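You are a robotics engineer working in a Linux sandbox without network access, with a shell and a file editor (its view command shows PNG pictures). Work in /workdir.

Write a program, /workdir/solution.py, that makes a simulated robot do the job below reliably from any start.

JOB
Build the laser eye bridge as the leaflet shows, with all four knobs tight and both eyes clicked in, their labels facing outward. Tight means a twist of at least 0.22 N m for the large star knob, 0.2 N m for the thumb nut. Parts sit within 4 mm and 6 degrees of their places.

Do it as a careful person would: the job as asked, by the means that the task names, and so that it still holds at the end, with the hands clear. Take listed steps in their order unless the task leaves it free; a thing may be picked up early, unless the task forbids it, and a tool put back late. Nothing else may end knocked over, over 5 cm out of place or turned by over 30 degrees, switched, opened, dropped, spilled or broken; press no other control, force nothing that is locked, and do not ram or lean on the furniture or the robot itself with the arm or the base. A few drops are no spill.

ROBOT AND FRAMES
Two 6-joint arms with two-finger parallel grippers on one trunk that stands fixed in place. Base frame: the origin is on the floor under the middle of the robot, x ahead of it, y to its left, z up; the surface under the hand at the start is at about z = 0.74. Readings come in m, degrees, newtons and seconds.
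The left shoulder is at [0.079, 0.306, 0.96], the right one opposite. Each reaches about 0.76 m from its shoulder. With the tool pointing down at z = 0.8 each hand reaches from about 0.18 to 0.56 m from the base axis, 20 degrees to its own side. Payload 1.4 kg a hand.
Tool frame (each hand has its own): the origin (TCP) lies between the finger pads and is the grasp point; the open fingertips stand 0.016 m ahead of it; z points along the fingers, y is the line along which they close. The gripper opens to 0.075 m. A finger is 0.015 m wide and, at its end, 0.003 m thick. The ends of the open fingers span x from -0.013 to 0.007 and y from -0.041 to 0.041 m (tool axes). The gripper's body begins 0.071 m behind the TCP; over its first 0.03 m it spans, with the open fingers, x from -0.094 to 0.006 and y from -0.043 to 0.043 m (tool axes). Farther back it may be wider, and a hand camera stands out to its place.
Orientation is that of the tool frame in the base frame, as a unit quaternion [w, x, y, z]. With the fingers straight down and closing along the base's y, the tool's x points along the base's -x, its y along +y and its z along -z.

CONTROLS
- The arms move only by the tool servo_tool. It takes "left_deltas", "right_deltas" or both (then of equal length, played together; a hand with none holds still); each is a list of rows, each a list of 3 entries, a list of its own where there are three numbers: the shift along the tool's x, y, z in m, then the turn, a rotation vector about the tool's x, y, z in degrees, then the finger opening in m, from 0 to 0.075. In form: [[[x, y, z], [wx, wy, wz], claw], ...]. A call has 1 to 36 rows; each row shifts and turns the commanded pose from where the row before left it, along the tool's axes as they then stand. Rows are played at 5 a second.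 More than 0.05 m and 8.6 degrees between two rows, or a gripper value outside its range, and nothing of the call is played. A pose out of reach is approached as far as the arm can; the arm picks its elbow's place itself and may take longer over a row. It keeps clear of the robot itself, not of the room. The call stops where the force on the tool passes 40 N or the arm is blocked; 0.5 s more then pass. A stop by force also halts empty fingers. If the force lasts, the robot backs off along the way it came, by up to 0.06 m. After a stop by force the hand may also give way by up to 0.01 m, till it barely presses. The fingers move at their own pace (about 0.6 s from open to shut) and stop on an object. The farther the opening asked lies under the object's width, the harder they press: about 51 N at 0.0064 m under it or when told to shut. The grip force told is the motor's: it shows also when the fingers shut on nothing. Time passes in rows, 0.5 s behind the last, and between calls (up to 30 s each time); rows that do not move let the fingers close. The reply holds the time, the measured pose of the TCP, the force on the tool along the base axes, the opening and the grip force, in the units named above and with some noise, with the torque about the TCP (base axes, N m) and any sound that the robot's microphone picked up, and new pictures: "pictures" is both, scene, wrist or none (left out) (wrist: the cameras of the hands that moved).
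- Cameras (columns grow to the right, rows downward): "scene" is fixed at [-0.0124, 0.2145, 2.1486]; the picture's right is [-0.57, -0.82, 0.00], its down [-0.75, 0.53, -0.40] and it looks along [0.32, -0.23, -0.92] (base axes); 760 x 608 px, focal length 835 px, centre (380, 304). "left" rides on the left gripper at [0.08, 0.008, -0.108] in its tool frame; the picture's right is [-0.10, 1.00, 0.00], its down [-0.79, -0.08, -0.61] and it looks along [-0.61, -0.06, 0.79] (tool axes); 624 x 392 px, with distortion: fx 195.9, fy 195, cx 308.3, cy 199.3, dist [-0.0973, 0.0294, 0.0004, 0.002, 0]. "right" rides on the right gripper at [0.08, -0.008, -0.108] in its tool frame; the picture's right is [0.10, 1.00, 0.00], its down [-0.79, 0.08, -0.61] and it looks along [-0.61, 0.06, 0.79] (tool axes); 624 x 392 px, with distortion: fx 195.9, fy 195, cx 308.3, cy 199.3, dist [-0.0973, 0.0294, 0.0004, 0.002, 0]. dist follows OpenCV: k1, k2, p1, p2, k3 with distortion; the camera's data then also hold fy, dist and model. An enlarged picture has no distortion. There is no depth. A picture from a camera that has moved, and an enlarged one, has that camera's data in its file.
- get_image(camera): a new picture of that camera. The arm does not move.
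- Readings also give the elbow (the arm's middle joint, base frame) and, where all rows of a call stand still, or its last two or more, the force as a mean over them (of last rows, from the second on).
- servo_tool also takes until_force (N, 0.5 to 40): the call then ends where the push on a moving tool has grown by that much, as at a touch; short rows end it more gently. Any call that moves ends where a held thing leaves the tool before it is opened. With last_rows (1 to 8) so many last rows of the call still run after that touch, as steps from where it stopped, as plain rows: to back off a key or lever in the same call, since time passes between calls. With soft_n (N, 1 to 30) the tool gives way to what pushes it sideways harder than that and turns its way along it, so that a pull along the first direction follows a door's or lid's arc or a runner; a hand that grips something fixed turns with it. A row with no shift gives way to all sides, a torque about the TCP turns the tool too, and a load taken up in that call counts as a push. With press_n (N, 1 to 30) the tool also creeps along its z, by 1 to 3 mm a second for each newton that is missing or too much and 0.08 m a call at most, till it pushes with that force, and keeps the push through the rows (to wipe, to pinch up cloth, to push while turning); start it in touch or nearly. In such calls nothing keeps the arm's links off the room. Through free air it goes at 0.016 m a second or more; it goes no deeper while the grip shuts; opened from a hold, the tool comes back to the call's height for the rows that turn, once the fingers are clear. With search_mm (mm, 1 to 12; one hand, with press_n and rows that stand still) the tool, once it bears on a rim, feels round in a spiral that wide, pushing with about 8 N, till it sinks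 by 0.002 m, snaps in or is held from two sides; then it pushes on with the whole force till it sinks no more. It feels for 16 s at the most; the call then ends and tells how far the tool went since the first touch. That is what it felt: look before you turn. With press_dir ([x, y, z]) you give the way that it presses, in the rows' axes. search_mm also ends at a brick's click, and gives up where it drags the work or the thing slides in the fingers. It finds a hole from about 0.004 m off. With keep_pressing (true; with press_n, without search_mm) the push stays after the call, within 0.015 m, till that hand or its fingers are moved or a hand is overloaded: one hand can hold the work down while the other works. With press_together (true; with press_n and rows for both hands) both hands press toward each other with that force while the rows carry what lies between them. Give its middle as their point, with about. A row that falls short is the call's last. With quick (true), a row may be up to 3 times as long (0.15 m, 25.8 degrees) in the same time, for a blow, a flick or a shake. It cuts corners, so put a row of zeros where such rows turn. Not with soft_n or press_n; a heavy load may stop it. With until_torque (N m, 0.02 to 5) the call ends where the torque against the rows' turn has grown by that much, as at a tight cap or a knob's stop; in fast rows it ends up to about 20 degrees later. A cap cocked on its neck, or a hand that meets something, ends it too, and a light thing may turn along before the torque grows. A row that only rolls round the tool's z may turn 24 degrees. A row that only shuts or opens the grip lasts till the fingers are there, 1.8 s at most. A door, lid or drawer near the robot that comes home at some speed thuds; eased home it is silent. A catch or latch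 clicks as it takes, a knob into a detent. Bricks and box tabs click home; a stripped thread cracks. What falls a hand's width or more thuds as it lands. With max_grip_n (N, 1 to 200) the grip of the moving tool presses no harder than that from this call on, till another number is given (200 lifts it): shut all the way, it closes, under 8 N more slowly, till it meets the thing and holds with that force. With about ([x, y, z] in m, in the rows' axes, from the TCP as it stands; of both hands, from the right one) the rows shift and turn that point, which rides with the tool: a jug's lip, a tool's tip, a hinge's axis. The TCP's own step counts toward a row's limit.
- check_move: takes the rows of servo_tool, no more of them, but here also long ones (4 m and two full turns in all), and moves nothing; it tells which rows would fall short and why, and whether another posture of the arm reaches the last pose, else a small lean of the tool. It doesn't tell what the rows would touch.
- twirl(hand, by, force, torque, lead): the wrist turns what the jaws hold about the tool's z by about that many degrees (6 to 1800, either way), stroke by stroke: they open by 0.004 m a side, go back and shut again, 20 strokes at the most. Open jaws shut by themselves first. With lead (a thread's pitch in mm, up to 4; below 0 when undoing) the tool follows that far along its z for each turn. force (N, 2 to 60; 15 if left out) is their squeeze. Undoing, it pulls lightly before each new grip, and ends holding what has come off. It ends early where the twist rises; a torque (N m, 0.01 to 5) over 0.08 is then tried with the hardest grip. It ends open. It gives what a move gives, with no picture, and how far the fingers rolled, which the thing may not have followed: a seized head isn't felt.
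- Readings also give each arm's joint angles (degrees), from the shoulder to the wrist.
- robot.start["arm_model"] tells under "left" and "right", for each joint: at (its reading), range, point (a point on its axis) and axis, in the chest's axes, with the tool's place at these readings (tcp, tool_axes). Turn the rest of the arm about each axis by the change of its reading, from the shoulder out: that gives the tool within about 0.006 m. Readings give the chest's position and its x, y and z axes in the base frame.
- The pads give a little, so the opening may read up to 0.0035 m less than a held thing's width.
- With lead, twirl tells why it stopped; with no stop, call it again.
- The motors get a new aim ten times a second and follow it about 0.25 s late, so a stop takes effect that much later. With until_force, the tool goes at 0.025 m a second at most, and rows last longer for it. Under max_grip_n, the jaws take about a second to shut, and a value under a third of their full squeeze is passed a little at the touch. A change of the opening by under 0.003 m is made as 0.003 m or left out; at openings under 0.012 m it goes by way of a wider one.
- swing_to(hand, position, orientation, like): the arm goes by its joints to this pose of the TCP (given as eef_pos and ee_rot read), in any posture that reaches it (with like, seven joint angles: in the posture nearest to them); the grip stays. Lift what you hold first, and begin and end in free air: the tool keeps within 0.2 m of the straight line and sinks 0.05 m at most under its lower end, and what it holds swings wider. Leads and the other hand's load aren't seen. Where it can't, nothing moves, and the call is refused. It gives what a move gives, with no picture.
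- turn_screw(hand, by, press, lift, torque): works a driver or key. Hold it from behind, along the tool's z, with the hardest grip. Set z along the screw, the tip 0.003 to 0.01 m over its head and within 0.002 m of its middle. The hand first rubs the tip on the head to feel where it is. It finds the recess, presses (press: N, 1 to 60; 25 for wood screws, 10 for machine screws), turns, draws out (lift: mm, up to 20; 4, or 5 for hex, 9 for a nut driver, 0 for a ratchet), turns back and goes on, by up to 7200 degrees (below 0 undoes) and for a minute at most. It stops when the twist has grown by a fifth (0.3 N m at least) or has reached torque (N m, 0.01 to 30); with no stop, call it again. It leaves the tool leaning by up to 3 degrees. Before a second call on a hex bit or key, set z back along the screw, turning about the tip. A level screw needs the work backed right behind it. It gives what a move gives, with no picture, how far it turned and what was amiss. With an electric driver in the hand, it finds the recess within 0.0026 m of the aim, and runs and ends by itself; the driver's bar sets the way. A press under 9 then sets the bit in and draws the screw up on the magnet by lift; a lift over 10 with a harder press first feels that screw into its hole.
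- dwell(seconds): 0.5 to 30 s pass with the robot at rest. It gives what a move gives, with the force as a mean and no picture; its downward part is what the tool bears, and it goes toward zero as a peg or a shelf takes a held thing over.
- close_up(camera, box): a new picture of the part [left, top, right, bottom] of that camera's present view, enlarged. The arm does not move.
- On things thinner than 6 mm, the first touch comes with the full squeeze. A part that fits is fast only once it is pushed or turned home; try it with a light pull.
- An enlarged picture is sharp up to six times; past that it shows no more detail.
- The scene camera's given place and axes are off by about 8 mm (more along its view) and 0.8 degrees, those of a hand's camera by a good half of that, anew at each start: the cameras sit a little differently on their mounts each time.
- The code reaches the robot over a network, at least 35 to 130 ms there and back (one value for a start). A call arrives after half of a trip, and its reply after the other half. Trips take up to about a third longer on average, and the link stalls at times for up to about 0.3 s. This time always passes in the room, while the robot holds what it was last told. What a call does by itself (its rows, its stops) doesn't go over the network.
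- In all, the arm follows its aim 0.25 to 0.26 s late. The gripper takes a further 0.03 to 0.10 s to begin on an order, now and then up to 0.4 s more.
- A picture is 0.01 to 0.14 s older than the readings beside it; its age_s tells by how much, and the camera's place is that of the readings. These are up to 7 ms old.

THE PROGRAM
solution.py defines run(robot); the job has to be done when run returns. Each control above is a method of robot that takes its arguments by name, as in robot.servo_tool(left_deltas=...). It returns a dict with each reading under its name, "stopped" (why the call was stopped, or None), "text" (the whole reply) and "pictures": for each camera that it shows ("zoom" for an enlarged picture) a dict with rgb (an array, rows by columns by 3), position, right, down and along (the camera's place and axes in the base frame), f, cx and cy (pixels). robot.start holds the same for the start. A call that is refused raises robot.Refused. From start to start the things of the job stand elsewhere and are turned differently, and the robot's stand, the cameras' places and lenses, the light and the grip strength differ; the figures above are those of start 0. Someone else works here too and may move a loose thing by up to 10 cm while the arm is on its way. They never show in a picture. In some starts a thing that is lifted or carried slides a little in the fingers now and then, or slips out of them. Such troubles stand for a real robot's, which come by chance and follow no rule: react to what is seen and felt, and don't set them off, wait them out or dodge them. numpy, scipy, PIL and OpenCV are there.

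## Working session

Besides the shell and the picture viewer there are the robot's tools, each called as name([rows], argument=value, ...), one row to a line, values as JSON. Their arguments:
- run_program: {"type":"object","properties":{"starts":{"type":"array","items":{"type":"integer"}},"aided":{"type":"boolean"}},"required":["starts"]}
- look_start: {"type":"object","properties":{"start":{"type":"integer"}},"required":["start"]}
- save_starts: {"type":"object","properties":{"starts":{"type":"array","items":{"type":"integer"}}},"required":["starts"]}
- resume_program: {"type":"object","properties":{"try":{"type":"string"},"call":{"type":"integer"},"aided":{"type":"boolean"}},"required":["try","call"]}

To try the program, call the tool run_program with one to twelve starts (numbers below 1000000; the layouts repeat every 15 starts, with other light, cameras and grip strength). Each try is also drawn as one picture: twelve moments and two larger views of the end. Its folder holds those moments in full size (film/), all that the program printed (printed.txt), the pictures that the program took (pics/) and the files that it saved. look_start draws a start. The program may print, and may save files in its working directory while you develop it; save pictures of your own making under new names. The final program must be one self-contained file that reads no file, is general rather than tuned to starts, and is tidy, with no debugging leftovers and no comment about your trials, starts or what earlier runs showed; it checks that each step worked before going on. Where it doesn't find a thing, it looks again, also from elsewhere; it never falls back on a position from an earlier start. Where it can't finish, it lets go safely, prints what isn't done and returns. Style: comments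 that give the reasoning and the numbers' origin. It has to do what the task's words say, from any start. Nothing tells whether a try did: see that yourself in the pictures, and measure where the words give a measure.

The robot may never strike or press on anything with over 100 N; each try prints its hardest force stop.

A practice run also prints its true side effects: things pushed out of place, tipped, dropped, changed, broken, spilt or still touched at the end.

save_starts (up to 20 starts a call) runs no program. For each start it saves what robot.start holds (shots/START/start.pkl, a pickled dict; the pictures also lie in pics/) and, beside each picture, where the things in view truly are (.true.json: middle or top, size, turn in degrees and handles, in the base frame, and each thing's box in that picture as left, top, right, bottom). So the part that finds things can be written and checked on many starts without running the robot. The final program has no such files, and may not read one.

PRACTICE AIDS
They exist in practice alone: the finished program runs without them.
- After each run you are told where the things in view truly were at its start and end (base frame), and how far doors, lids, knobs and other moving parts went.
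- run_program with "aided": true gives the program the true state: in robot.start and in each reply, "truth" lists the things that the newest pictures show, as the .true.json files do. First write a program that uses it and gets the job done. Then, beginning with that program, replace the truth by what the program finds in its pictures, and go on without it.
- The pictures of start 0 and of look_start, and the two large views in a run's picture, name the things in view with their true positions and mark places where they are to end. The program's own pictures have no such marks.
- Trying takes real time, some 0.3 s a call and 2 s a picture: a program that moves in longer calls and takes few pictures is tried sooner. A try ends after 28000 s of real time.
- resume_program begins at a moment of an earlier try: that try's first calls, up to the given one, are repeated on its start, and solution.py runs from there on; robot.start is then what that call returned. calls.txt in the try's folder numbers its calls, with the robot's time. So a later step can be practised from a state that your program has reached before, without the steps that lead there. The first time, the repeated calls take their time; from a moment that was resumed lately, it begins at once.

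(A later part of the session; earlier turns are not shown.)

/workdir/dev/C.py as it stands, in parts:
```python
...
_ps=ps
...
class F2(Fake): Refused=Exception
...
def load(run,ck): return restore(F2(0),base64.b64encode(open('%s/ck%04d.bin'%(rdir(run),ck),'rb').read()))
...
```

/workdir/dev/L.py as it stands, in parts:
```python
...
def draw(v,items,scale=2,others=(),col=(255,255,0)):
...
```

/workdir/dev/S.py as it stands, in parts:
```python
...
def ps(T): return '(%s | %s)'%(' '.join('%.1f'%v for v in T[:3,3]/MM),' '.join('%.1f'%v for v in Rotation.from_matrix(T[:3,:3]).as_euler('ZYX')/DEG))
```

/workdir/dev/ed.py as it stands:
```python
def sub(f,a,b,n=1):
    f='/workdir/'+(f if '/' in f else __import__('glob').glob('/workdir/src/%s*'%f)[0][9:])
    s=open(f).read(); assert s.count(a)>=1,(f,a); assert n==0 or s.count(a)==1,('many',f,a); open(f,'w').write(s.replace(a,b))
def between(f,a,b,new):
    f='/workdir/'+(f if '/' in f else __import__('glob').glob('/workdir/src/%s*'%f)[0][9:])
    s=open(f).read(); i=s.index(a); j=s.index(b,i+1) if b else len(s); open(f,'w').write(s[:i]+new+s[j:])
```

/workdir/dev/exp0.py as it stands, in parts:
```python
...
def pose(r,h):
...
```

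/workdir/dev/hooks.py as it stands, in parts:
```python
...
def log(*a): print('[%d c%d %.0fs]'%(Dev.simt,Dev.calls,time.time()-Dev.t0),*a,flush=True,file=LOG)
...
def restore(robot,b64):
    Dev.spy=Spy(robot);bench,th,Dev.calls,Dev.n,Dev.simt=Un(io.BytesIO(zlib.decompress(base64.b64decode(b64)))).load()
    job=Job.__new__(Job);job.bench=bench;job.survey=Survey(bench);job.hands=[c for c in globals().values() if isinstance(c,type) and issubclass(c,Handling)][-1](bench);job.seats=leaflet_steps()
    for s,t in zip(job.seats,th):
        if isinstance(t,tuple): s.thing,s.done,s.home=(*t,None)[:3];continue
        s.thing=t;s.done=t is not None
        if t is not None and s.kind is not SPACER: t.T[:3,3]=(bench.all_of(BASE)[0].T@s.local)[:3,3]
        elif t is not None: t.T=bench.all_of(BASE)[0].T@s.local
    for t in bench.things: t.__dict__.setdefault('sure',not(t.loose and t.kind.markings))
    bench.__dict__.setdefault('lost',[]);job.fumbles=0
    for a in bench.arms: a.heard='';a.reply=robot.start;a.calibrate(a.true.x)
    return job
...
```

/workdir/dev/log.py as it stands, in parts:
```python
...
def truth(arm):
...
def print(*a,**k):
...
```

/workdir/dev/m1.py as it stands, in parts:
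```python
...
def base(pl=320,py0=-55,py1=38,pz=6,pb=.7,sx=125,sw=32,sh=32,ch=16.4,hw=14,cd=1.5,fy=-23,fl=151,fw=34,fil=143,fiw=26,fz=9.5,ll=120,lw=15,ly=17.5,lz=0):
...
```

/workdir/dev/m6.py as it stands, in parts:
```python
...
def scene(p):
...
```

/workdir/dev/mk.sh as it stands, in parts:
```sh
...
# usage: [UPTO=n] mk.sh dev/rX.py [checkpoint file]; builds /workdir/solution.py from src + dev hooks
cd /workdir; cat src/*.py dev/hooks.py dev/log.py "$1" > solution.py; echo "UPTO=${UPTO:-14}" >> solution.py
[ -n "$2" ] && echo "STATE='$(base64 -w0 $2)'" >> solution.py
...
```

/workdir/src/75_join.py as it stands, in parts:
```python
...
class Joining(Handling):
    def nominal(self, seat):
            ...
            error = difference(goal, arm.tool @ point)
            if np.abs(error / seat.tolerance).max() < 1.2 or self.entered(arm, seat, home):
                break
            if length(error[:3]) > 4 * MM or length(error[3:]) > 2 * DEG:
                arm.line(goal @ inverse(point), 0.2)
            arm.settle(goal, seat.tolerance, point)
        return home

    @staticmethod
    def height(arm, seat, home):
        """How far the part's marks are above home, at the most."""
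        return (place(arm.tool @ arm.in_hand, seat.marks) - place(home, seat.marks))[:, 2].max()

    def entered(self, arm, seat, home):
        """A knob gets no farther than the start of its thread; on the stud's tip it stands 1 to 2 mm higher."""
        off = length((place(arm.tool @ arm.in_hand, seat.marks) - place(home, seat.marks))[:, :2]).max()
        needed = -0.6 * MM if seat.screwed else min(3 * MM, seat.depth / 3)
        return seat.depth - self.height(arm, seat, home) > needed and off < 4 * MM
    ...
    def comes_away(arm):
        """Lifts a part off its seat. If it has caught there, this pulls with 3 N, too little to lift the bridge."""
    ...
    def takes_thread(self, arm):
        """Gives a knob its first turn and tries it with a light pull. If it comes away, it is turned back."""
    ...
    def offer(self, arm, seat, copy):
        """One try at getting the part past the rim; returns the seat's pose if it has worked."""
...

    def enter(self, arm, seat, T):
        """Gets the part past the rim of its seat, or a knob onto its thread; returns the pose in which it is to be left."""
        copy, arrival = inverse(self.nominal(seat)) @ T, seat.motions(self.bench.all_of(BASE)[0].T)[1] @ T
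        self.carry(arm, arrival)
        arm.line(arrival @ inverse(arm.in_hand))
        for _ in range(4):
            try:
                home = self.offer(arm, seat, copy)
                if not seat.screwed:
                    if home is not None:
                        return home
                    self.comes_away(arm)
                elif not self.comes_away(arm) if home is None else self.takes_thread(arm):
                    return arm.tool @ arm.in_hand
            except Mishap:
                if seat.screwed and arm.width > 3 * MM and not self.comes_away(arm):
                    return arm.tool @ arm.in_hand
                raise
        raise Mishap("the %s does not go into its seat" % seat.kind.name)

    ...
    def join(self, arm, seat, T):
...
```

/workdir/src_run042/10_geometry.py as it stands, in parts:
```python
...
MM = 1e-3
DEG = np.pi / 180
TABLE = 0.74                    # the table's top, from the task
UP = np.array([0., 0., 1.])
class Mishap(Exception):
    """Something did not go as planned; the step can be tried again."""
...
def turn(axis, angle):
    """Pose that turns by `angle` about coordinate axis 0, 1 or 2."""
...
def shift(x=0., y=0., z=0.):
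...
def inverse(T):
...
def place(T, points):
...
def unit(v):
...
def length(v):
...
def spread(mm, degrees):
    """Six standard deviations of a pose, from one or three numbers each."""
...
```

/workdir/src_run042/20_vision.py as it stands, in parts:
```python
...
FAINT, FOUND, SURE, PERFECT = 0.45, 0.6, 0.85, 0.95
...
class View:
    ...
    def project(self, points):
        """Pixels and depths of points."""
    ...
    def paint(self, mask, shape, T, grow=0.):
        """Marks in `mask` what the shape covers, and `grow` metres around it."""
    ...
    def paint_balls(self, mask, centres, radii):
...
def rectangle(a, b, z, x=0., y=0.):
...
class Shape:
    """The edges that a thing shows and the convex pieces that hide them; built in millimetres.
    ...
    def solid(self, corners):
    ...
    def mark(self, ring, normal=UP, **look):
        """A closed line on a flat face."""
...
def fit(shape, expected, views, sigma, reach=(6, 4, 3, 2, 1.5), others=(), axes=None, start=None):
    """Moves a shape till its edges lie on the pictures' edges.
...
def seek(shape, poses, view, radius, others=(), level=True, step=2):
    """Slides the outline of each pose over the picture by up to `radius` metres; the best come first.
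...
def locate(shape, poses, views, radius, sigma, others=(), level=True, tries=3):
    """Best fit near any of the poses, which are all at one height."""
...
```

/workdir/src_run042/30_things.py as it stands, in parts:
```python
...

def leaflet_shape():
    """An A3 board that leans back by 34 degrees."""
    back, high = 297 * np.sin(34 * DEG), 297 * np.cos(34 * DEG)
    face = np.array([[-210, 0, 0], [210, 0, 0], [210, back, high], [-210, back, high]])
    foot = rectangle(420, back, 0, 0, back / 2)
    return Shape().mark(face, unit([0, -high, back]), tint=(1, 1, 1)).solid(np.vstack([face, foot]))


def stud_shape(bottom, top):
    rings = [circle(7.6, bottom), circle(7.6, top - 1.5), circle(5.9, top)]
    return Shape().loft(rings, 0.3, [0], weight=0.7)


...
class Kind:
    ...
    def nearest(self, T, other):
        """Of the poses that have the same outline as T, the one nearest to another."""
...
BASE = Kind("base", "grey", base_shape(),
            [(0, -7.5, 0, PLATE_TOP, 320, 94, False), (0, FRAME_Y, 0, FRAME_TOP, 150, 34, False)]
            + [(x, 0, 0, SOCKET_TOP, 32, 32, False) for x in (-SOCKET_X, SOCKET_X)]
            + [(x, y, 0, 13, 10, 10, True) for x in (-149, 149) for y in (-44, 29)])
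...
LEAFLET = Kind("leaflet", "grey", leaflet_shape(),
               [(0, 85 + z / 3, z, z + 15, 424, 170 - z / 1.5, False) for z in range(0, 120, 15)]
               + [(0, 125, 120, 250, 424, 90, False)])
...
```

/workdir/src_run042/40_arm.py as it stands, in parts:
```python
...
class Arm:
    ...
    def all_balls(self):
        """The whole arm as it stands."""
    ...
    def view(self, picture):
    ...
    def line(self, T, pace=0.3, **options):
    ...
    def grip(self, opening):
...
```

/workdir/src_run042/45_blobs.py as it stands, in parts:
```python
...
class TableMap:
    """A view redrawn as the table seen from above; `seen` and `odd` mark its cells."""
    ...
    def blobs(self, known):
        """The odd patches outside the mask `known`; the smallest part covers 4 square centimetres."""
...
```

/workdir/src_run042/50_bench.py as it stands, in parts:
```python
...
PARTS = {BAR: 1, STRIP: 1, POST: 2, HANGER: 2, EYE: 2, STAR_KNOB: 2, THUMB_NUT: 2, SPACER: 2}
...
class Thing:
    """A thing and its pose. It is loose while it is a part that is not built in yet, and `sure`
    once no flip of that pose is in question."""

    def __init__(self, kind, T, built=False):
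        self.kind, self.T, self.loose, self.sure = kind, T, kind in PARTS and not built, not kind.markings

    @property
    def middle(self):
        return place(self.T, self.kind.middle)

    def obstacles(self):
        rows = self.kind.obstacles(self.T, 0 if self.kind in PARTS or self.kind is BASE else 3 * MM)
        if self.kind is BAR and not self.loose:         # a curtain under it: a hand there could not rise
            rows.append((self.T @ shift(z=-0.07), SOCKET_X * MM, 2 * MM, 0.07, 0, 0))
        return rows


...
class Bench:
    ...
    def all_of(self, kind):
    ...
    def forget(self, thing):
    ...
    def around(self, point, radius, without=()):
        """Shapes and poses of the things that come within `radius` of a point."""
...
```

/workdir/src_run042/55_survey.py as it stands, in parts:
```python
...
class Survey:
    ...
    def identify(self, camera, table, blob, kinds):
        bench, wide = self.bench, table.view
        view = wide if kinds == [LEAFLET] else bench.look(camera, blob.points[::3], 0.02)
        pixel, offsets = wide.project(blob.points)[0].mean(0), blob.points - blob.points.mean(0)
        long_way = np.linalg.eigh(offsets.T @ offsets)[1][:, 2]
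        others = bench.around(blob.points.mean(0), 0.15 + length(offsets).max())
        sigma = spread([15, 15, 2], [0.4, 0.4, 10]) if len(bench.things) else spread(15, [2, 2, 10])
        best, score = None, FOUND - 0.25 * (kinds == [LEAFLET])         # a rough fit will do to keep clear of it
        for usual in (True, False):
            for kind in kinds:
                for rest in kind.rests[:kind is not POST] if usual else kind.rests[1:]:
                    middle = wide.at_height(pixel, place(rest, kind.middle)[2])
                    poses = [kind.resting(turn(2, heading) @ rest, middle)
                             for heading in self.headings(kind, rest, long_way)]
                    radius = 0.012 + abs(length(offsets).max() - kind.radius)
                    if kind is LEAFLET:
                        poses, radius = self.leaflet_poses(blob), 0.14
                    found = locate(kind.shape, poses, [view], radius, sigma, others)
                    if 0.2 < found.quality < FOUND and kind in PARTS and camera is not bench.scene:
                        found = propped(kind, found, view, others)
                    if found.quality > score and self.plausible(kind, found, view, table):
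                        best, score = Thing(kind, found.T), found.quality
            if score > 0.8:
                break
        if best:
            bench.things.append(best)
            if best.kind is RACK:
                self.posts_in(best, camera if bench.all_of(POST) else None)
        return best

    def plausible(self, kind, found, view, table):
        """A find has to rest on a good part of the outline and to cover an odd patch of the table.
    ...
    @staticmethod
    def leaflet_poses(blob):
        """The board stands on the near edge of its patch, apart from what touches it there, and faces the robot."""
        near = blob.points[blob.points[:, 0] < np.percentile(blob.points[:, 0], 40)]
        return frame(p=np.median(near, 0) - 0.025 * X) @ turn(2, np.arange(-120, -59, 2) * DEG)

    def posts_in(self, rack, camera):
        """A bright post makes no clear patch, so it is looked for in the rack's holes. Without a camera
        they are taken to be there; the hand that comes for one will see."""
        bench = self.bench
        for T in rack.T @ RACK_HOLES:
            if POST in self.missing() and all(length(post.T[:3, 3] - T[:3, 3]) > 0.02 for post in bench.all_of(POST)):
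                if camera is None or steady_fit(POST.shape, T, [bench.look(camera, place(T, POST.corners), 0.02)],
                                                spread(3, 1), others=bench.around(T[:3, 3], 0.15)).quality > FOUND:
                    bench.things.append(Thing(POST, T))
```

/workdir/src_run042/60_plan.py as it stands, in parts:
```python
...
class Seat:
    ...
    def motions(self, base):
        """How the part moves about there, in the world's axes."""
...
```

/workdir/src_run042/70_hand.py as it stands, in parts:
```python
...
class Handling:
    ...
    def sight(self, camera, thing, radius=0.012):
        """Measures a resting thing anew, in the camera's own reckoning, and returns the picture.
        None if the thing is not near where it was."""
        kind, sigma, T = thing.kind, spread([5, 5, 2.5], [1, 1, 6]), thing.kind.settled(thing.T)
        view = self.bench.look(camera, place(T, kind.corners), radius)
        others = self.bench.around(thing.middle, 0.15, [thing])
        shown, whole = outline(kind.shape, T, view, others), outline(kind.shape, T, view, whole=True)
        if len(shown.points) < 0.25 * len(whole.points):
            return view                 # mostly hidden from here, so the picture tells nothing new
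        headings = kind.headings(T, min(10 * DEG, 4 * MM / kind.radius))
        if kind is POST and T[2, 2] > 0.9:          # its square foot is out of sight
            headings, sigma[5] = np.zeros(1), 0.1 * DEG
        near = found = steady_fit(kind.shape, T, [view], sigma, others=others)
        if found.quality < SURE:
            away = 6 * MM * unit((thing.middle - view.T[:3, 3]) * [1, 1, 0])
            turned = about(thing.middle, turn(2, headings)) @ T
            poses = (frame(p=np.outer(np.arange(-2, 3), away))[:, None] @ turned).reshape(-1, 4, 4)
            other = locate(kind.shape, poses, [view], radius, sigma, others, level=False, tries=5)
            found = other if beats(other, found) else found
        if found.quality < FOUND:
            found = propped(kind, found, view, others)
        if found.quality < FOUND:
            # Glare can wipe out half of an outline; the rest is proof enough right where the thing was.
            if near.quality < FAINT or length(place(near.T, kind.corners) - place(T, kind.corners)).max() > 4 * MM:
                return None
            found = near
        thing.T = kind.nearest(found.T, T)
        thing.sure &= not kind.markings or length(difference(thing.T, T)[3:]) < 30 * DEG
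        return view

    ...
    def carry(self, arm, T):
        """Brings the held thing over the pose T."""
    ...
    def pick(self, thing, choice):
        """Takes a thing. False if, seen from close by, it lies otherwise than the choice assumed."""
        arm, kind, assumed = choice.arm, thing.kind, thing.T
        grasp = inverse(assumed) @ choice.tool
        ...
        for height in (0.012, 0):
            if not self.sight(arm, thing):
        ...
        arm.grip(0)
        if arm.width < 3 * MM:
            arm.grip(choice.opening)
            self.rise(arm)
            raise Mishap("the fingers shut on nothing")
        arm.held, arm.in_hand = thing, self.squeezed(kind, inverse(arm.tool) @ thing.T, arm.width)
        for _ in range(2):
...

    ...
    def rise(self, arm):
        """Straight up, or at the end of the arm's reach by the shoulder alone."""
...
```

```bash
cd /workdir && python - <<'E'
import glob,re,collections
W=collections.defaultdict(list)
for f in sorted(glob.glob('runs/03[5-9]*/log.txt')+glob.glob('runs/042*/log.txt')):
    k=None
    for l in open(f):
        m=re.search(r'PICK ([a-z ]+) \[',l)
        if m:k=m.group(1)
        m=re.search(r'grip 0.0 -> ([-\d.]+)',l)
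        if m and k: W[k].append(float(m.group(1)));k=None
for k,v in W.items(): print(k,len(v),sorted(v)[:14])
E
cat dev/S.py | head -40; ls runs/042_start66/pics | wc -l; ls runs/042_start65/pics | wc -l
```

```text
reflector strip 56 [22.7, 22.7, 22.8, 22.8, 22.8, 22.9, 22.9, 22.9, 22.9, 22.9, 22.9, 22.9, 22.9, 22.9]
post 66 [18.0, 18.0, 18.0, 18.0, 18.0, 18.1, 18.1, 18.1, 18.1, 18.1, 18.1, 18.1, 18.1, 18.1]
spacer 58 [20.4, 20.5, 20.5, 20.5, 20.6, 20.6, 20.7, 20.7, 20.8, 20.8, 20.8, 20.8, 20.8, 20.9]
cross bar 30 [6.3, 6.4, 6.4, 6.5, 6.5, 6.5, 6.5, 6.5, 6.5, 6.5, 6.5, 6.6, 6.6, 6.6]
star knob 66 [33.3, 33.3, 33.3, 33.4, 33.4, 33.4, 33.4, 33.4, 33.4, 33.4, 33.4, 33.4, 33.4, 33.4]
hanger 73 [25.5, 26.4, 26.5, 26.5, 26.5, 26.5, 26.6, 26.6, 26.6, 26.7, 26.7, 26.7, 26.7, 26.7]
thumb nut 54 [23.4, 23.4, 23.4, 23.4, 23.4, 23.4, 23.4, 23.4, 23.4, 23.4, 23.4, 23.4, 23.5, 23.5]
laser eye 127 [4.2, 16.0, 16.1, 16.2, 16.5, 38.8, 38.8, 38.8, 38.9, 38.9, 38.9, 38.9, 38.9, 38.9]
import os;os.environ["OMP_NUM_THREADS"]=os.environ["OPENBLAS_NUM_THREADS"]="1"
import glob,sys,pickle,time,json
for f in sorted(glob.glob('/workdir/src/*.py')): exec(compile(open(f).read(),f,'exec'))
sys.path.insert(0,'/workdir/dev')
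from u import sheet
np.set_printoptions(suppress=True,precision=2,linewidth=200)
def draw(v,items,scale=1,others=(),col=(255,255,0),im=None):
    if im is None: im=cv2.resize(v.image.astype(np.uint8),None,fx=scale,fy=scale,interpolation=cv2.INTER_CUBIC)
    for sh,T in items:
        for p in outline(sh,T,v,others,3.5).pixels: cv2.circle(im,tuple(np.round(((p+.5)*scale-.5)*16).astype(int).tolist()),8,col,-1,cv2.LINE_AA,4)
    return im
def shot(st): return pickle.load(open('/workdir/shots/%d/start.pkl'%st,'rb'))
def truth(st):
    S={}
    for f in glob.glob('/workdir/shots/%d/pics/*.true.json'%st):
        J=json.load(open(f));J=J if isinstance(J,list) else J.get('things',J)
        for t in J: S[(t['name'],tuple(t['centre']))]=t
    return list(S.values())
class Fake:
    def __init__(s,st): s.start=shot(st)
def pic(run,n):
    f=glob.glob('/workdir/runs/%s*/pics/%03d_*.png'%(run,n))[0];d=json.load(open(f[:-4]+'.json'));d['rgb']=cv2.imread(f)[:,:,::-1].copy()
    return View(d,'x',given_pose(d))
def bundle(build,par,free,obs,reach=(6,4,3,2,2,1.5,1.5)):
    "obs: [views,T,others,sigma]"
    for L in reach:
        sh=build(**par);shs=[build(**{**par,k:par[k]+.01}) for k in free];n=len(free);H=np.eye(n)*1.;g=np.zeros(n);R=[]
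        for ob in obs:
            views,T,oth,sg=ob;T=ob[1]=fit(sh,T,views,sg,(L,L),oth).T;Js=[];rs=[];ws=[]
            for v in views:
                o=outline(sh,T,v,oth,3)
                if len(o.points)<5: continue
                off,q=nearest_edges(v,o,L);pr=lambda P,T=T:((v.project(place(T,P))[0]-o.pixels)*o.normals).sum(1)
                A,B=sh.table[:,:3],sh.table[:,3:6];t=np.clip(((o.points[:,None]-A)*(B-A)).sum(2)/((B-A)**2).sum(1),0,1)
                k=length(A+t[...,None]*(B-A)-o.points[:,None]).argmin(1);t=t[np.arange(len(k)),k][:,None]
                J=[pr(s.table[k,:3]*(1-t)+s.table[k,3:6]*t)/.01 for s in shs]+[pr(o.points,T@pose_of(1e-5*e))/1e-5 for e in np.eye(6)]
                Js.append(np.array(J).T);rs.append(off);ws.append(q*o.weight/(1+(off/(L/2.5))**2)**2);R.append(off[q>.3])
            J=np.vstack(Js);r=np.concatenate(rs);w=np.concatenate(ws);A=J.T@(J*w[:,None]);b=J.T@(w*r)
            A[n:,n:]+=np.diag(sg**-2.);K=A[:n,n:]@np.linalg.inv(A[n:,n:]);H+=A[:n,:n]-K@A[n:,:n];g+=b[:n]-K@b[n:]
        d=np.linalg.solve(H,g)
822
670
```

```bash
cd /workdir && cp -r src src_run043 && python - <<'E'
exec(open('dev/ed.py').read())
between('75','    def enter(self','    @staticmethod\n    def lower','''    def start_knob(self, arm, seat, copy):
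        """One try at getting a knob onto its thread. Whatever the pictures say, it is on if it withstands a pull."""
        try:
            home = self.offer(arm, seat, copy)
        except Mishap:
            if arm.width < 3 * MM or self.comes_away(arm):
                raise
            return True
        if home is None:
            return not self.comes_away(arm)
        return self.takes_thread(arm)

    def enter(self, arm, seat, T):
        """Gets the part past the rim of its seat, or a knob onto its thread. Returns the pose to leave it in."""
        copy, arrival = inverse(self.nominal(seat)) @ T, seat.motions(self.bench.all_of(BASE)[0].T)[1] @ T
        self.carry(arm, arrival)
        arm.line(arrival @ inverse(arm.in_hand))
        for _ in range(4):
            if not seat.screwed:
                home = self.offer(arm, seat, copy)
                if home is not None:
                    return home
                self.comes_away(arm)
            elif self.start_knob(arm, seat, copy):
                return arm.tool @ arm.in_hand
        raise Mishap("the %s does not go into its seat" % seat.kind.name)

''')
# proven
sub('50','''    """A thing and its pose. It is loose while it is a part that is not built in yet, and `sure`
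    once no flip of that pose is in question."""
''','''    """A thing and its pose. It is `loose` while it is a part that is not built in yet, `sure` once no
    flip of that pose is in question, and `proven` once a close look has shown it clearly."""
''')
sub('50','''        self.kind, self.T, self.loose, self.sure = kind, T, kind in PARTS and not built, not kind.markings
''','''        self.kind, self.T = kind, T
        self.loose, self.sure, self.proven = kind in PARTS and not built, not kind.markings, False
''')
sub('70','''            # Glare can wipe out half of an outline; the rest is proof enough right where the thing was.
            if near.quality < FAINT or length(place(near.T, kind.corners) - place(T, kind.corners)).max() > 4 * MM:
                return None
            found = near
        thing.T = kind.nearest(found.T, T)
''','''            # Glare can wipe out half of an outline; the rest will do right where the thing was seen before.
            moved = length(place(near.T, kind.corners) - place(T, kind.corners)).max()
            if not thing.proven or near.quality < FAINT or moved > 4 * MM:
                return None
            found = near
        thing.T, thing.proven = kind.nearest(found.T, T), True
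''')
sub('70','''        if arm.width < 3 * MM:
            arm.grip(choice.opening)
            self.rise(arm)
            raise Mishap("the fingers shut on nothing")
''','''        if arm.width < kind.widths.min() / 2:
            arm.grip(choice.opening)
            self.rise(arm)
            self.bench.forget(thing)
            raise Mishap("the fingers have missed the %s" % kind.name)
''')
sub('dev/hooks.py',"for t in bench.things: t.__dict__.setdefault('sure',","for t in bench.things: t.__dict__.setdefault('proven',False)\n    for t in bench.things: t.__dict__.setdefault('sure',")
# leaflet
between('30','def leaflet_shape','def stud_shape','''def leaflet_shape():
    """An A3 board on a low foot; it leans back by 31 degrees."""
    back, high = 297 * np.sin(30.7 * DEG), 297 * np.cos(30.7 * DEG)
    face = np.array([[-210, 0, 0], [210, 0, 0], [210, back, high], [-210, back, high]]) + 13 * UP
    foot = rectangle(420, back, 0, 0, back / 2)
    return Shape().mark(face, unit([0, -high, back]), tint=(1, 1, 1)).solid(np.vstack([face, foot]))


''')
E
python dev/t47.py
```

```text
042_start65 area 0.093 [ 363. -606.] 0.32 (441.2 -655.0 739.9 | -90.7 -0.0 0.0) False again 0.34 (441.0 -649.1 739.8 | -90.8 -0.0 0.0)
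042_start65 area 0.053 [737. 114.] 1.00 (733.3 86.2 739.6 | -87.6 -0.1 -0.2) True again 1.00 (733.2 86.1 739.3 | -87.6 -0.1 -0.4)
   old (738.6 83.8 739.5 | -87.4 0.0 0.2)
042_start66 area 0.047 [431. 648.] 0.11 (413.2 736.0 740.0 | -121.7 0.0 -0.0) False again 0.16 (417.9 730.5 740.0 | -131.9 0.0 -0.0)
042_start66 area 0.046 [749. -14.] 1.00 (746.4 -48.5 739.9 | -86.8 -0.1 -0.2) True again 1.00 (745.9 -48.4 740.1 | -86.9 -0.1 -0.5)
   old (753.2 -48.8 739.5 | -87.0 0.0 0.1)
042_start67 area 0.080 [277. 660.] 0.19 (148.2 691.9 740.0 | -87.0 -0.0 0.0) False again 0.38 (122.8 831.9 740.0 | -90.1 -0.0 0.0)
042_start67 area 0.067 [735.  97.] 0.99 (726.3 -1.9 741.0 | -83.3 -0.4 0.1) True again 0.99 (725.8 -3.4 741.8 | -83.3 -0.5 0.2)
   old (722.8 15.3 740.2 | -77.5 -0.0 0.0)
042_start68 area 0.069 [ 323. -604.] 0.19 (373.0 -414.8 740.0 | -111.0 -0.0 -0.0) False again 0.15 (404.2 -400.0 740.0 | -110.0 -0.0 0.0)
042_start68 area 0.063 [721.  -2.] 1.00 (712.5 10.0 740.0 | -92.0 -0.1 -0.4) True again 1.00 (712.2 9.9 739.8 | -92.0 -0.1 -0.6)
   old (717.1 8.1 739.0 | -92.1 0.1 0.3)
042_start69 area 0.053 [737. 100.] 1.00 (733.6 66.2 740.1 | -87.4 -0.2 -0.5) True again 1.00 (733.2 66.0 740.0 | -87.5 -0.3 -0.7)
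   old (738.7 66.4 738.8 | -87.4 -0.0 0.3)
042_start70 area 0.061 [ 475. -588.] 0.24 (418.9 -562.4 740.0 | -90.9 -0.0 -0.0) False again 0.23 (419.0 -570.2 739.9 | -90.8 -0.0 -0.0)
042_start70 area 0.080 [695.  90.] 1.00 (677.0 117.7 739.8 | -94.3 -0.0 -0.4) True again 1.00 (676.6 117.7 739.6 | -94.3 -0.0 -0.7)
   old (681.8 114.3 738.8 | -94.3 0.0 0.4)
```

```bash
cd /workdir && ls shots | tr '\n' ' '; grep -n "class Calibrator" -A75 src/57_calibrate.py; ls dev | tr '\n' ' '
```

```text
0 1 10 11 12 13 14 2 3 4 5 6 7 8 9 12:class Calibrator:
13-    def __init__(self, bench):
14-        self.bench, self.base = bench, bench.all_of(BASE)[0]
15-        self.first_guess, self.fingers, self.sightings = self.base.T, [], []
16-
17-    def run(self):
18-        bench = self.bench
19-        for arm in bench.arms:
20-            for opening in (0.025, OPEN):
21-                arm.grip(opening)
22-                self.see_fingers(arm)
23-            self.solve()
24-            pending = []
25-            for links in self.stops(arm):
26-                bench.go(arm, links)
27-                points = place(self.base.T, BASE.balls[::20])
28-                pending.append((arm.links, bench.look(arm, points, 0.015 if self.count(arm) else 0.05)))
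29-                while pending and self.see_base(arm, *pending[-1]):
30-                    pending.pop()
31-                if self.count(arm) >= 11:
32-                    break
33-            if self.count(arm) < 5:
34-                raise GiveUp("the %s hand cannot make out the base" % arm.name)
35-            bench.park(arm)
36-        self.register_scene()
37-
38-    def count(self, arm):
39-        return sum(sighting.arm is arm for sighting in self.sightings)
40-
41-    def see_fingers(self, arm):
42-        tool = arm.tool
43-        view = self.bench.look(arm, place(tool, rectangle(0.03, arm.width, -0.005)), 0.025)
44-        view.T, view.mask[:] = arm.true.mount, 0
45-        shape = Shape()
46-        for side, finger in FINGERS.items():
47-            shape.add(finger, shift(y=side * arm.width / 2))
48-        guesses = [frame(p=far * view.T[:3, 2]) for far in np.arange(-12, 13, 3) * MM]
49-        found = locate(shape, guesses, [view], 0.016, spread(8, 0.5), level=False)
50-        if found.quality > FOUND:
51-            self.fingers.append(Sighting(arm, None, inverse(view.T) @ found.T,
52-                                         weights_of(found.covariance, spread(0.15, 0.15))))
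53-            self.solve()
54-
55-    def stops(self, arm):
56-        """Postures, as unlike each other as can be, from which the hand sees the base: a tour of nine
57-        with the elbow well bent, two with the arm stretched, and some to spare."""
58-        (links, tools), base = self.bench.postures(arm), self.base.T
59-        good = length((tools - base)[:, :2, 3]) < 0.35
60-        good[good] = self.bench.obstacles(arm=arm).gap(*arm.balls(links[good], OPEN)) > 0.028
61-        links, shown = links[good], arm.sees(tools[good], place(base, BASE.balls[::20]), OPEN).mean(1)
62-
63-        def assorted(links, count):
64-            chosen = [links[length(links - links.mean(0)).argmin()]]
65-            while len(chosen) < count:
66-                chosen.append(links[length((links[:, None] - chosen) * [1, 1, 1, 1, 1, 0.5]).min(1).argmax()])
67-            return chosen
68-
69-        bent = assorted(links[(shown > 0.8) & (links[:, 2] > 55 * DEG)], 14)
70-        stretched = links[np.argsort((links[:, 2] > 37 * DEG) - shown)[:12]]
71-        tour, rest = bent[:1], bent[1:9]
72-        while rest:
73-            tour.append(rest.pop(np.argmin(length(np.array(rest) - tour[-1]))))
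74-        return tour + assorted(stretched, 3)[1:] + bent[9:]
75-
76-    def see_base(self, arm, links, view):
77-        view.T = arm.true.tool(links) @ arm.true.mount
78-        middle, sigma = self.base.T[:3, 3], spread(30, 5)
79-        found = steady_fit(BASE.shape, self.base.T, [view], sigma)
80-        if found.quality < SURE:
81-            sight = unit(middle - view.T[:3, 3])
82-            guesses = [frame(p=far * sight) @ about(middle, turn(2, heading)) @ self.base.T
83-                       for far in (-0.02, -0.01, 0, 0.01, 0.02) for heading in np.arange(-6, 7, 1.5) * DEG]
84-            found = max([found] + [steady_fit(BASE.shape, T, [view], sigma)
85-                                   for T in seek(BASE.shape, guesses, view, 0.06, level=False, step=3)[:5]],
86-                        key=lambda each: each.quality)
87-        if found.quality > 0.72:
C.py L.py M.py S.py at.py build.py cal_10.pkl cal_8.pkl ed.py exp0.py exp1.py exp2.py hooks.py kin.py lg.sh log.py m1.pkl m1.py m10.py m11.py m12.py m13.py m14.py m2.pkl m2.py m3.py m4.py m5.py m6.py m7.py m8.pkl m8.py m9.pkl m9.py mis.sh mk.sh pv.py r1.py r10.py r11.py r12.py r13.py r14.py r15.py r2.py r3.py r4.py r5.py r6.py r7.py r8.py r9.py seg.sh sh.py t1.py t10.py t11.py t12.py t13.py t14.py t15.py t16.py t17.py t18.py t19.py t2.py t20.py t21.py t22.py t23.py t24.py t25.py t26.py t27.py t28.py t29.py t3.py t30.py t31.py t32.py t33.py t34.py t35.py t36.py t37.py t38.py t39.py t4.py t40.py t41.py t42.py t43.py t44.py t45.py t46.py t47.py t5.py t6.py t7.py t8.py t9.py u.py vis.py world.py xlib.py 
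```

```bash
cd /workdir && cat > dev/t48.py <<'E'
exec(open('/workdir/dev/C.py').read())
for st in sorted(int(os.path.basename(d)) for d in glob.glob('/workdir/shots/*')):
    r=F2(st);b=Bench(r);s=Survey(b)
    v=b.scene.view(r.start['pictures']['scene'])
    for arm in b.arms:
        c,rr=arm.all_balls();v.paint_balls(v.mask,c,rr+.01)
    tr=truth(st);base=[t for t in tr if 'base' in t['name']][0];lf=[t for t in tr if 'leaf' in t['name']]
    b.things=[Thing(BASE,shift(.505,base['centre'][1],TABLE)@turn(2,-np.pi/2))]
    table=TableMap(v,v.mask);known=np.zeros_like(v.mask)
    for t in b.things: v.paint(known,t.kind.shape,t.T,15*MM)
    sg=spread([15,15,2],[.4,.4,10])
    print(st,lf and lf[0]['centre'])
    for blob in table.blobs(known):
        if len(blob.points)*4e-6>.02:
            P=s.leaflet_poses(blob)
            f=locate(LEAFLET.shape,P,[v],.14,sg,b.around(blob.points.mean(0),.4))
            print('    area %.3f'%(len(blob.points)*4e-6),(blob.points.mean(0)[:2]/MM).round(),'%.2f'%f.quality,ps(f.T),s.plausible(LEAFLET,f,v,table))
E
python dev/t48.py
```

```text
Traceback (most recent call last):
  File "/workdir/dev/t48.py", line 7, in <module>
    tr=truth(st);base=[t for t in tr if 'base' in t['name']][0];lf=[t for t in tr if 'leaf' in t['name']]
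                      ~~~~~~~~~~~~~~~~~~~~~~~~~~~~~~~~~~~~~~^^^
IndexError: list index out of range
```

save_starts(starts=[30,31,32,33,34,35,36,37,38,39,40,41,42,43,44])

```text
shots/30: start.pkl, pics/000_scene.true.json, pics/000_right.true.json, pics/000_left.true.json
shots/31: start.pkl, pics/000_scene.true.json, pics/000_right.true.json, pics/000_left.true.json
shots/32: start.pkl, pics/000_scene.true.json, pics/000_right.true.json, pics/000_left.true.json
shots/33: start.pkl, pics/000_scene.true.json, pics/000_right.true.json, pics/000_left.true.json
shots/34: start.pkl, pics/000_scene.true.json, pics/000_right.true.json, pics/000_left.true.json
shots/35: start.pkl, pics/000_scene.true.json, pics/000_right.true.json, pics/000_left.true.json
shots/36: start.pkl, pics/000_scene.true.json, pics/000_right.true.json, pics/000_left.true.json
shots/37: start.pkl, pics/000_scene.true.json, pics/000_right.true.json, pics/000_left.true.json
shots/38: start.pkl, pics/000_scene.true.json, pics/000_right.true.json, pics/000_left.true.json
shots/39: start.pkl, pics/000_scene.true.json, pics/000_right.true.json, pics/000_left.true.json
shots/40: start.pkl, pics/000_scene.true.json, pics/000_right.true.json, pics/000_left.true.json
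shots/41: start.pkl, pics/000_scene.true.json, pics/000_right.true.json, pics/000_left.true.json
shots/42: start.pkl, pics/000_scene.true.json, pics/000_right.true.json, pics/000_left.true.json
shots/43: start.pkl, pics/000_scene.true.json, pics/000_right.true.json, pics/000_left.true.json
shots/44: start.pkl, pics/000_scene.true.json, pics/000_right.true.json, pics/000_left.true.json
```

```bash
cd /workdir && python - <<'E'
exec(open('/workdir/dev/C.py').read())
print(sorted({t['name'] for t in truth(31)}))
E
cat > dev/t48.py <<'E'
exec(open('/workdir/dev/C.py').read())
from multiprocessing import Pool
def one(st):
    out=[]
    r=F2(st);b=Bench(r);s=Survey(b)
    v=b.scene.view(r.start['pictures']['scene'])
    for arm in b.arms:
        c,rr=arm.all_balls();v.paint_balls(v.mask,c,rr+.01)
    tr=truth(st);base=[t for t in tr if 'base' in t['name'] or 'plate' in t['name']];lf=[t for t in tr if 'leaf' in t['name']]
    b.things=[Thing(BASE,shift(.505,base[0]['centre'][1] if base else 0,TABLE)@turn(2,-np.pi/2))]
    table=TableMap(v,v.mask);known=np.zeros_like(v.mask)
    for t in b.things: v.paint(known,t.kind.shape,t.T,15*MM)
    sg=spread([15,15,2],[.4,.4,10])
    out.append('%s %s'%(st,lf and lf[0]['centre']))
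    for blob in table.blobs(known):
        if len(blob.points)*4e-6>.02:
            P=s.leaflet_poses(blob)
            f=locate(LEAFLET.shape,P,[v],.14,sg,b.around(blob.points.mean(0),.4))
            out.append('| %.3f %s q %.2f %s'%(len(blob.points)*4e-6,(f.T[:2,3]/MM).round(),f.quality,s.plausible(LEAFLET,f,v,table)))
    return ' '.join(out)
for l in Pool(4).map(one,sorted(int(os.path.basename(d)) for d in glob.glob('/workdir/shots/*'))): print(l)
E
nproc; time python dev/t48.py
```

```text
['bridge post', 'cross bar', 'height spacer', 'large star knob', 'laser eye', 'reflector strip', 'sensor hanger', 'thumb nut']
2
0 [] | 0.062 [711. -25.] q 1.00 True
1 [] | 0.072 [696. -14.] q 1.00 True
2 [] | 0.033 [ 270. -562.] q 0.14 False | 0.045 [750. 125.] q 0.88 True
3 [] | 0.073 [ 317. -537.] q 0.34 False | 0.052 [689. 113.] q 0.55 True
4 [] | 0.049 [738.   4.] q 0.73 True
5 [] | 0.110 [ 247. -697.] q 0.11 False | 0.051 [735. 105.] q 1.00 True
6 [] | 0.047 [745. -37.] q 1.00 True
7 [] | 0.045 [433. 723.] q 0.16 False | 0.063 [710.  18.] q 0.81 True
8 [] | 0.064 [ 656. -716.] q 0.54 False | 0.068 [703.  15.] q 1.00 True
9 [] | 0.067 [ 477. -606.] q 0.44 False | 0.045 [749.  82.] q 0.93 True
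10 [] | 0.096 [547. 240.] q 0.42 False
11 [] | 0.041 [400. 713.] q 0.15 False | 0.048 [ 741. -109.] q 0.62 True
12 [] | 0.051 [ 395. -742.] q 0.14 False | 0.070 [718. 164.] q 0.72 True
13 [] | 0.030 [ 660. -688.] q 0.35 False | 0.079 [682. -96.] q 0.98 True
14 [] | 0.044 [750. -92.] q 1.00 True
30 [] | 0.059 [723. -12.] q 1.00 True
31 [] | 0.041 [ 439. -706.] q 0.34 False | 0.067 [698. -14.] q 0.84 True
32 [] | 0.039 [ 481. -698.] q 0.29 False | 0.047 [747. 105.] q 0.79 True
33 [] | 0.037 [ 422. -707.] q 0.50 False | 0.071 [698.  76.] q 1.00 True
34 [] | 0.020 [ 668. -730.] q 0.21 False | 0.045 [749.  23.] q 1.00 True
35 [] | 0.112 [ 438. -625.] q 0.31 False | 0.064 [707. 118.] q 0.84 True
36 [] | 0.051 [738. -55.] q 1.00 True
37 [] | 0.061 [811.  24.] q 0.22 False
38 [] | 0.056 [ 678. -657.] q 0.51 False | 0.056 [728.  36.] q 0.95 True
39 [] | 0.042 [720.  59.] q 0.90 True
40 [] | 0.071 [ 414. -627.] q 0.40 False | 0.080 [673. 127.] q 0.89 True
41 [] | 0.050 [737. -91.] q 0.78 True
42 [] | 0.065 [ 655. -674.] q 0.47 False | 0.068 [721. 183.] q 0.70 True
43 [] | 0.021 [ 361. -837.] q 0.60 False | 0.074 [ 688. -118.] q 0.69 True
44 [] | 0.027 [647. 474.] q 0.06 False | 0.054 [728. -88.] q 0.93 True
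real	0m4.780s
user	0m7.924s
sys	0m0.669s
```

```bash
cd /workdir && cat > dev/t49.py <<'E'
exec(open('/workdir/dev/C.py').read())
ims=[]
for st in map(int,sys.argv[1:]):
    r=F2(st);b=Bench(r);s=Survey(b)
    v=b.scene.view(r.start['pictures']['scene'])
    for arm in b.arms:
        c,rr=arm.all_balls();v.paint_balls(v.mask,c,rr+.01)
    b.things=[Thing(BASE,shift(.505,0,TABLE)@turn(2,-np.pi/2))]
    table=TableMap(v,v.mask);known=np.zeros_like(v.mask)
    for t in b.things: v.paint(known,t.kind.shape,t.T,15*MM)
    sg=spread([15,15,2],[.4,.4,10]);im=v.image.astype(np.uint8).copy()
    for blob in table.blobs(known):
        if len(blob.points)*4e-6>.02:
            P=s.leaflet_poses(blob)
            f=locate(LEAFLET.shape,P,[v],.14,sg,b.around(blob.points.mean(0),.4))
            for p in v.project(blob.points[::7])[0].astype(int): im[p[1],p[0]]=(255,0,0)
            im=draw(v,[(LEAFLET.shape,f.T)],im=im);im=draw(v,[(LEAFLET.shape,P[15])],im=im,col=(0,255,255))
    ims.append(im)
cv2.imwrite('v.png',np.hstack(ims)[:,:,::-1])
E
python dev/t49.py 10 37
```

```text
(no output)
```

View /workdir/v.png

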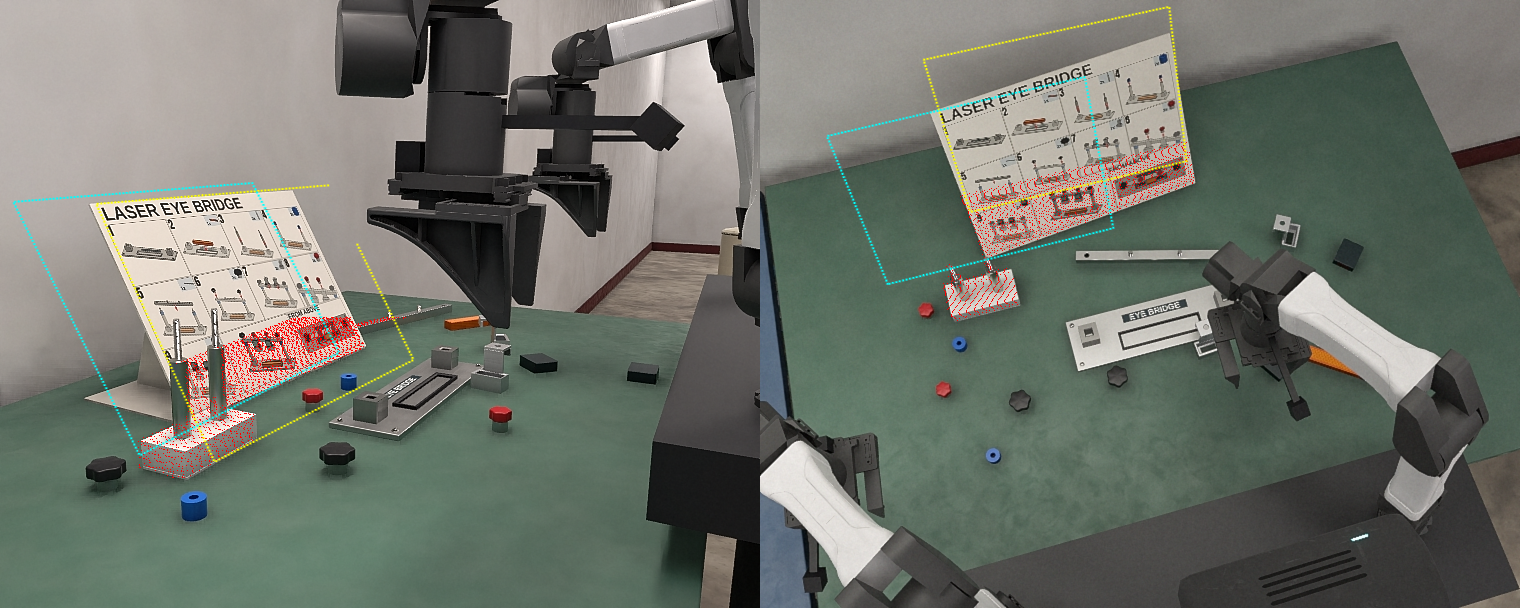

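```bash
cd /workdir && python - <<'E'
exec(open('dev/ed.py').read())
between('55','    def leaflet_poses','    def posts_in','''    def leaflet_poses(blob):
        """The board faces the robot. Other things may touch its patch, so its foot is tried every 6 cm all over it."""
        feet = np.unique(np.round(blob.points[:, :2] / 0.06), axis=0) * 0.06
        return (shift(*feet.T, TABLE)[:, None] @ turn(2, np.arange(-116, -63, 2) * DEG)).reshape(-1, 4, 4)

''')
sub('55','self.leaflet_poses(blob), 0.14','self.leaflet_poses(blob), 0.05')
E
sed -i 's/\[v\],.14,sg/[v],.05,sg/' dev/t47.py dev/t48.py dev/t49.py; time python dev/t48.py; python dev/t47.py | cut -c1-110
```

```text
0 [] | 0.062 [711. -25.] q 1.00 True
1 [] | 0.072 [696. -14.] q 1.00 True
2 [] | 0.033 [ 332. -616.] q 0.27 False | 0.045 [750. 125.] q 0.88 True
3 [] | 0.073 [ 617. -821.] q 0.54 False | 0.052 [694.  81.] q 0.90 True
4 [] | 0.049 [738.   4.] q 0.71 True
5 [] | 0.110 [ 733. -692.] q 0.57 False | 0.051 [735. 105.] q 1.00 True
6 [] | 0.047 [745. -37.] q 1.00 True
7 [] | 0.045 [873. 760.] q 0.12 False | 0.063 [710.  18.] q 0.81 True
8 [] | 0.064 [ 688. -745.] q 0.62 False | 0.068 [703.  15.] q 1.00 True
9 [] | 0.067 [ 742. -730.] q 0.61 False | 0.045 [749.  82.] q 0.94 True
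10 [] | 0.096 [642. 206.] q 0.41 True
11 [] | 0.041 [851. 746.] q 0.11 False | 0.048 [ 741. -109.] q 0.61 True
12 [] | 0.051 [ 656. -759.] q 0.61 False | 0.070 [718. 164.] q 0.72 True
13 [] | 0.030 [ 853. -590.] q 0.29 False | 0.079 [682. -96.] q 0.98 True
14 [] | 0.044 [750. -92.] q 1.00 True
30 [] | 0.059 [723. -12.] q 1.00 True
31 [] | 0.041 [ 709. -741.] q 0.42 False | 0.067 [698. -14.] q 0.84 True
32 [] | 0.039 [ 739. -790.] q 0.52 False | 0.047 [747. 105.] q 0.79 True
33 [] | 0.037 [ 710. -778.] q 0.48 False | 0.071 [698.  76.] q 1.00 True
34 [] | 0.020 [ 668. -751.] q 0.24 False | 0.045 [749.  23.] q 1.00 True
35 [] | 0.112 [ 697. -713.] q 0.37 False | 0.064 [706. 123.] q 0.86 True
36 [] | 0.051 [738. -55.] q 1.00 True
37 [] | 0.061 [736.  16.] q 0.80 True
38 [] | 0.056 [ 709. -719.] q 0.67 False | 0.056 [728.  36.] q 0.95 True
39 [] | 0.042 [720.  59.] q 0.90 True
40 [] | 0.071 [ 413. -623.] q 0.36 False | 0.080 [673. 127.] q 0.90 True
41 [] | 0.050 [737. -91.] q 0.78 True
42 [] | 0.065 [ 655. -740.] q 0.64 False | 0.068 [721. 183.] q 0.71 True
43 [] | 0.021 [ 658. -595.] q 0.28 False | 0.074 [ 688. -119.] q 0.73 True
44 [] | 0.027 [656. 672.] q 0.12 False | 0.054 [728. -88.] q 0.93 True
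042_start65 area 0.093 [ 180. -660.] 0.36 (703.8 -745.3 739.9 | -90.7 0.0 0.0) False again 0.35 (703.6 -746.9 
042_start65 area 0.053 [ 720. -120.] 1.00 (733.3 86.2 739.6 | -87.6 -0.0 -0.2) True again 1.00 (733.2 86.1 739
   old (738.6 83.8 739.5 | -87.4 0.0 0.2)
042_start66 area 0.047 [300. 600.] 0.13 (876.9 771.8 740.0 | -114.5 -0.0 0.0) False again 0.16 (855.9 757.0 74
042_start66 area 0.046 [720.  60.] 1.00 (746.4 -48.5 739.9 | -86.8 -0.1 -0.2) True again 1.00 (745.9 -48.4 740
   old (753.2 -48.8 739.5 | -87.0 0.0 0.1)
042_start67 area 0.080 [180. 600.] 0.21 (753.5 493.4 740.1 | -87.2 -0.0 0.0) False again 0.28 (658.3 389.0 740
042_start67 area 0.067 [ 720. -120.] 0.99 (726.6 -1.4 740.7 | -83.2 -0.4 0.1) True again 0.96 (726.0 -2.9 741.
   old (722.8 15.3 740.2 | -77.5 -0.0 0.0)
042_start68 area 0.069 [ 180. -660.] 0.13 (729.1 -714.0 740.0 | -63.8 -0.0 -0.0) False again 0.69 (767.5 -692.
042_start68 area 0.063 [ 720. -180.] 1.00 (712.5 10.0 740.0 | -92.0 -0.1 -0.4) True again 1.00 (712.2 9.9 739.
   old (717.1 8.1 739.0 | -92.1 0.1 0.3)
042_start69 area 0.053 [ 720. -120.] 1.00 (733.6 66.2 740.1 | -87.4 -0.2 -0.5) True again 1.00 (733.2 66.0 740
   old (738.7 66.4 738.8 | -87.4 -0.0 0.3)
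042_start70 area 0.061 [ 240. -540.] 0.39 (683.6 -740.0 740.0 | -90.7 0.0 0.0) False again 0.42 (683.4 -748.5 
042_start70 area 0.080 [ 660. -120.] 1.00 (677.0 117.7 739.8 | -94.3 -0.0 -0.4) True again 1.00 (676.6 117.7 7
   old (681.8 114.3 738.8 | -94.3 0.0 0.4)
real	0m20.970s
user	0m38.429s
sys	0m0.533s
```

```bash
cd /workdir && ls -d runs/*start10 | tail -3; cat > dev/t50.py <<'E'
exec(open('/workdir/dev/C.py').read())
st=10
r=F2(st);b=Bench(r);s=Survey(b)
for d in sorted(glob.glob('/workdir/runs/*start10'))[::-1]:
    cks=sorted(glob.glob(d+'/ck*.bin'))
    if cks:
        try:
            j=load(os.path.basename(d),int(cks[0][-8:-4]));print(d,[ps(t.T) for t in j.bench.all_of(LEAFLET)]);cal=j.bench.scene.camera_pose;break
        except Exception as e: print(e)
for pose in (b.scene.camera_pose,cal):
    b.scene.camera_pose=pose
    v=b.scene.view(r.start['pictures']['scene'])
    for arm in b.arms:
        c,rr=arm.all_balls();v.paint_balls(v.mask,c,rr+.01)
    b.things=[Thing(BASE,shift(.505,0,TABLE)@turn(2,-np.pi/2))]
    table=TableMap(v,v.mask);known=np.zeros_like(v.mask)
    sg=spread([15,15,2],[.4,.4,10])
    for blob in table.blobs(known):
        if len(blob.points)*4e-6>.05:
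            P=s.leaflet_poses(blob)
            for T in seek(LEAFLET.shape,P,v,.05,step=3)[:12]:
                f=fit(LEAFLET.shape,T,[v],sg,(9,7,3,2,1.5));print(ps(T),'%.2f'%f.quality,ps(f.T))
    print()
E
python dev/t50.py
```

```text
runs/006_start10
runs/007_start10
runs/018_start10
/workdir/runs/018_start10 []
(623.8 203.3 740.0 | -96.0 0.0 0.0) 0.39 (641.7 206.7 739.9 | -94.7 0.3 0.1)
(624.2 202.4 740.0 | -94.0 0.0 0.0) 0.41 (641.5 206.2 739.9 | -94.6 0.2 0.1)
(623.7 203.1 740.0 | -94.0 0.0 0.0) 0.40 (641.6 206.5 739.9 | -94.7 0.3 0.1)
(600.0 219.5 740.0 | -90.0 0.0 0.0) 0.23 (608.9 211.2 740.4 | -88.1 0.1 0.0)
(627.1 205.8 740.0 | -98.0 0.0 0.0) 0.40 (641.7 209.5 740.1 | -95.2 0.1 0.1)
(616.5 -225.7 740.0 | -94.0 0.0 0.0) 0.40 (615.1 -230.6 740.2 | -100.3 0.1 0.0)
(611.8 -228.2 740.0 | -96.0 0.0 0.0) 0.43 (612.7 -229.4 740.1 | -100.8 0.0 0.0)
(592.2 -202.8 740.0 | -98.0 0.0 0.0) 0.45 (597.6 -206.5 740.4 | -100.6 0.0 0.0)
(589.0 -173.8 740.0 | -92.0 0.0 0.0) 0.40 (585.7 -177.1 740.1 | -95.5 0.0 0.0)
(661.2 174.4 740.0 | -100.0 0.0 0.0) 0.12 (653.3 180.4 739.6 | -100.5 -0.0 -0.0)
(573.9 -179.5 740.0 | -100.0 0.0 0.0) 0.34 (575.8 -177.7 740.0 | -101.2 -0.0 -0.0)
(674.3 158.4 740.0 | -100.0 0.0 0.0) 0.33 (683.9 160.1 740.4 | -97.1 -0.1 -0.1)

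(663.9 144.6 740.0 | -92.0 0.0 0.0) 0.77 (676.7 130.9 737.1 | -93.4 0.3 -0.1)
(681.9 127.6 740.0 | -94.0 0.0 0.0) 0.85 (678.3 128.8 736.3 | -93.5 0.3 -0.0)
(720.5 92.0 740.0 | -98.0 0.0 0.0) 0.60 (717.0 91.3 740.4 | -95.9 -0.2 -0.1)
(703.3 112.1 740.0 | -100.0 0.0 0.0) 0.88 (696.7 108.8 735.1 | -94.7 -0.0 -0.2)
(703.2 112.1 740.0 | -98.0 0.0 0.0) 0.88 (696.7 108.8 735.1 | -94.7 -0.0 -0.2)
(685.4 126.9 740.0 | -102.0 0.0 0.0) 0.66 (676.8 125.5 736.6 | -95.1 -0.1 -0.2)
(685.1 127.1 740.0 | -100.0 0.0 0.0) 0.87 (678.4 128.7 736.3 | -93.5 0.3 -0.0)
(667.2 119.6 740.0 | -88.0 0.0 0.0) 0.48 (666.8 113.5 737.6 | -88.7 0.2 -0.2)
(674.6 123.6 740.0 | -90.0 0.0 0.0) 0.62 (676.4 119.6 736.8 | -92.0 0.1 -0.3)
(593.9 162.5 740.0 | -90.0 0.0 0.0) 0.36 (596.0 170.3 740.9 | -86.8 -0.0 0.1)
(791.1 -72.7 740.0 | -92.0 0.0 0.0) 0.31 (799.8 -78.5 740.5 | -88.9 0.1 0.1)
(720.7 91.7 740.0 | -96.0 0.0 0.0) 0.61 (717.2 91.1 740.4 | -95.9 -0.2 -0.1)
```

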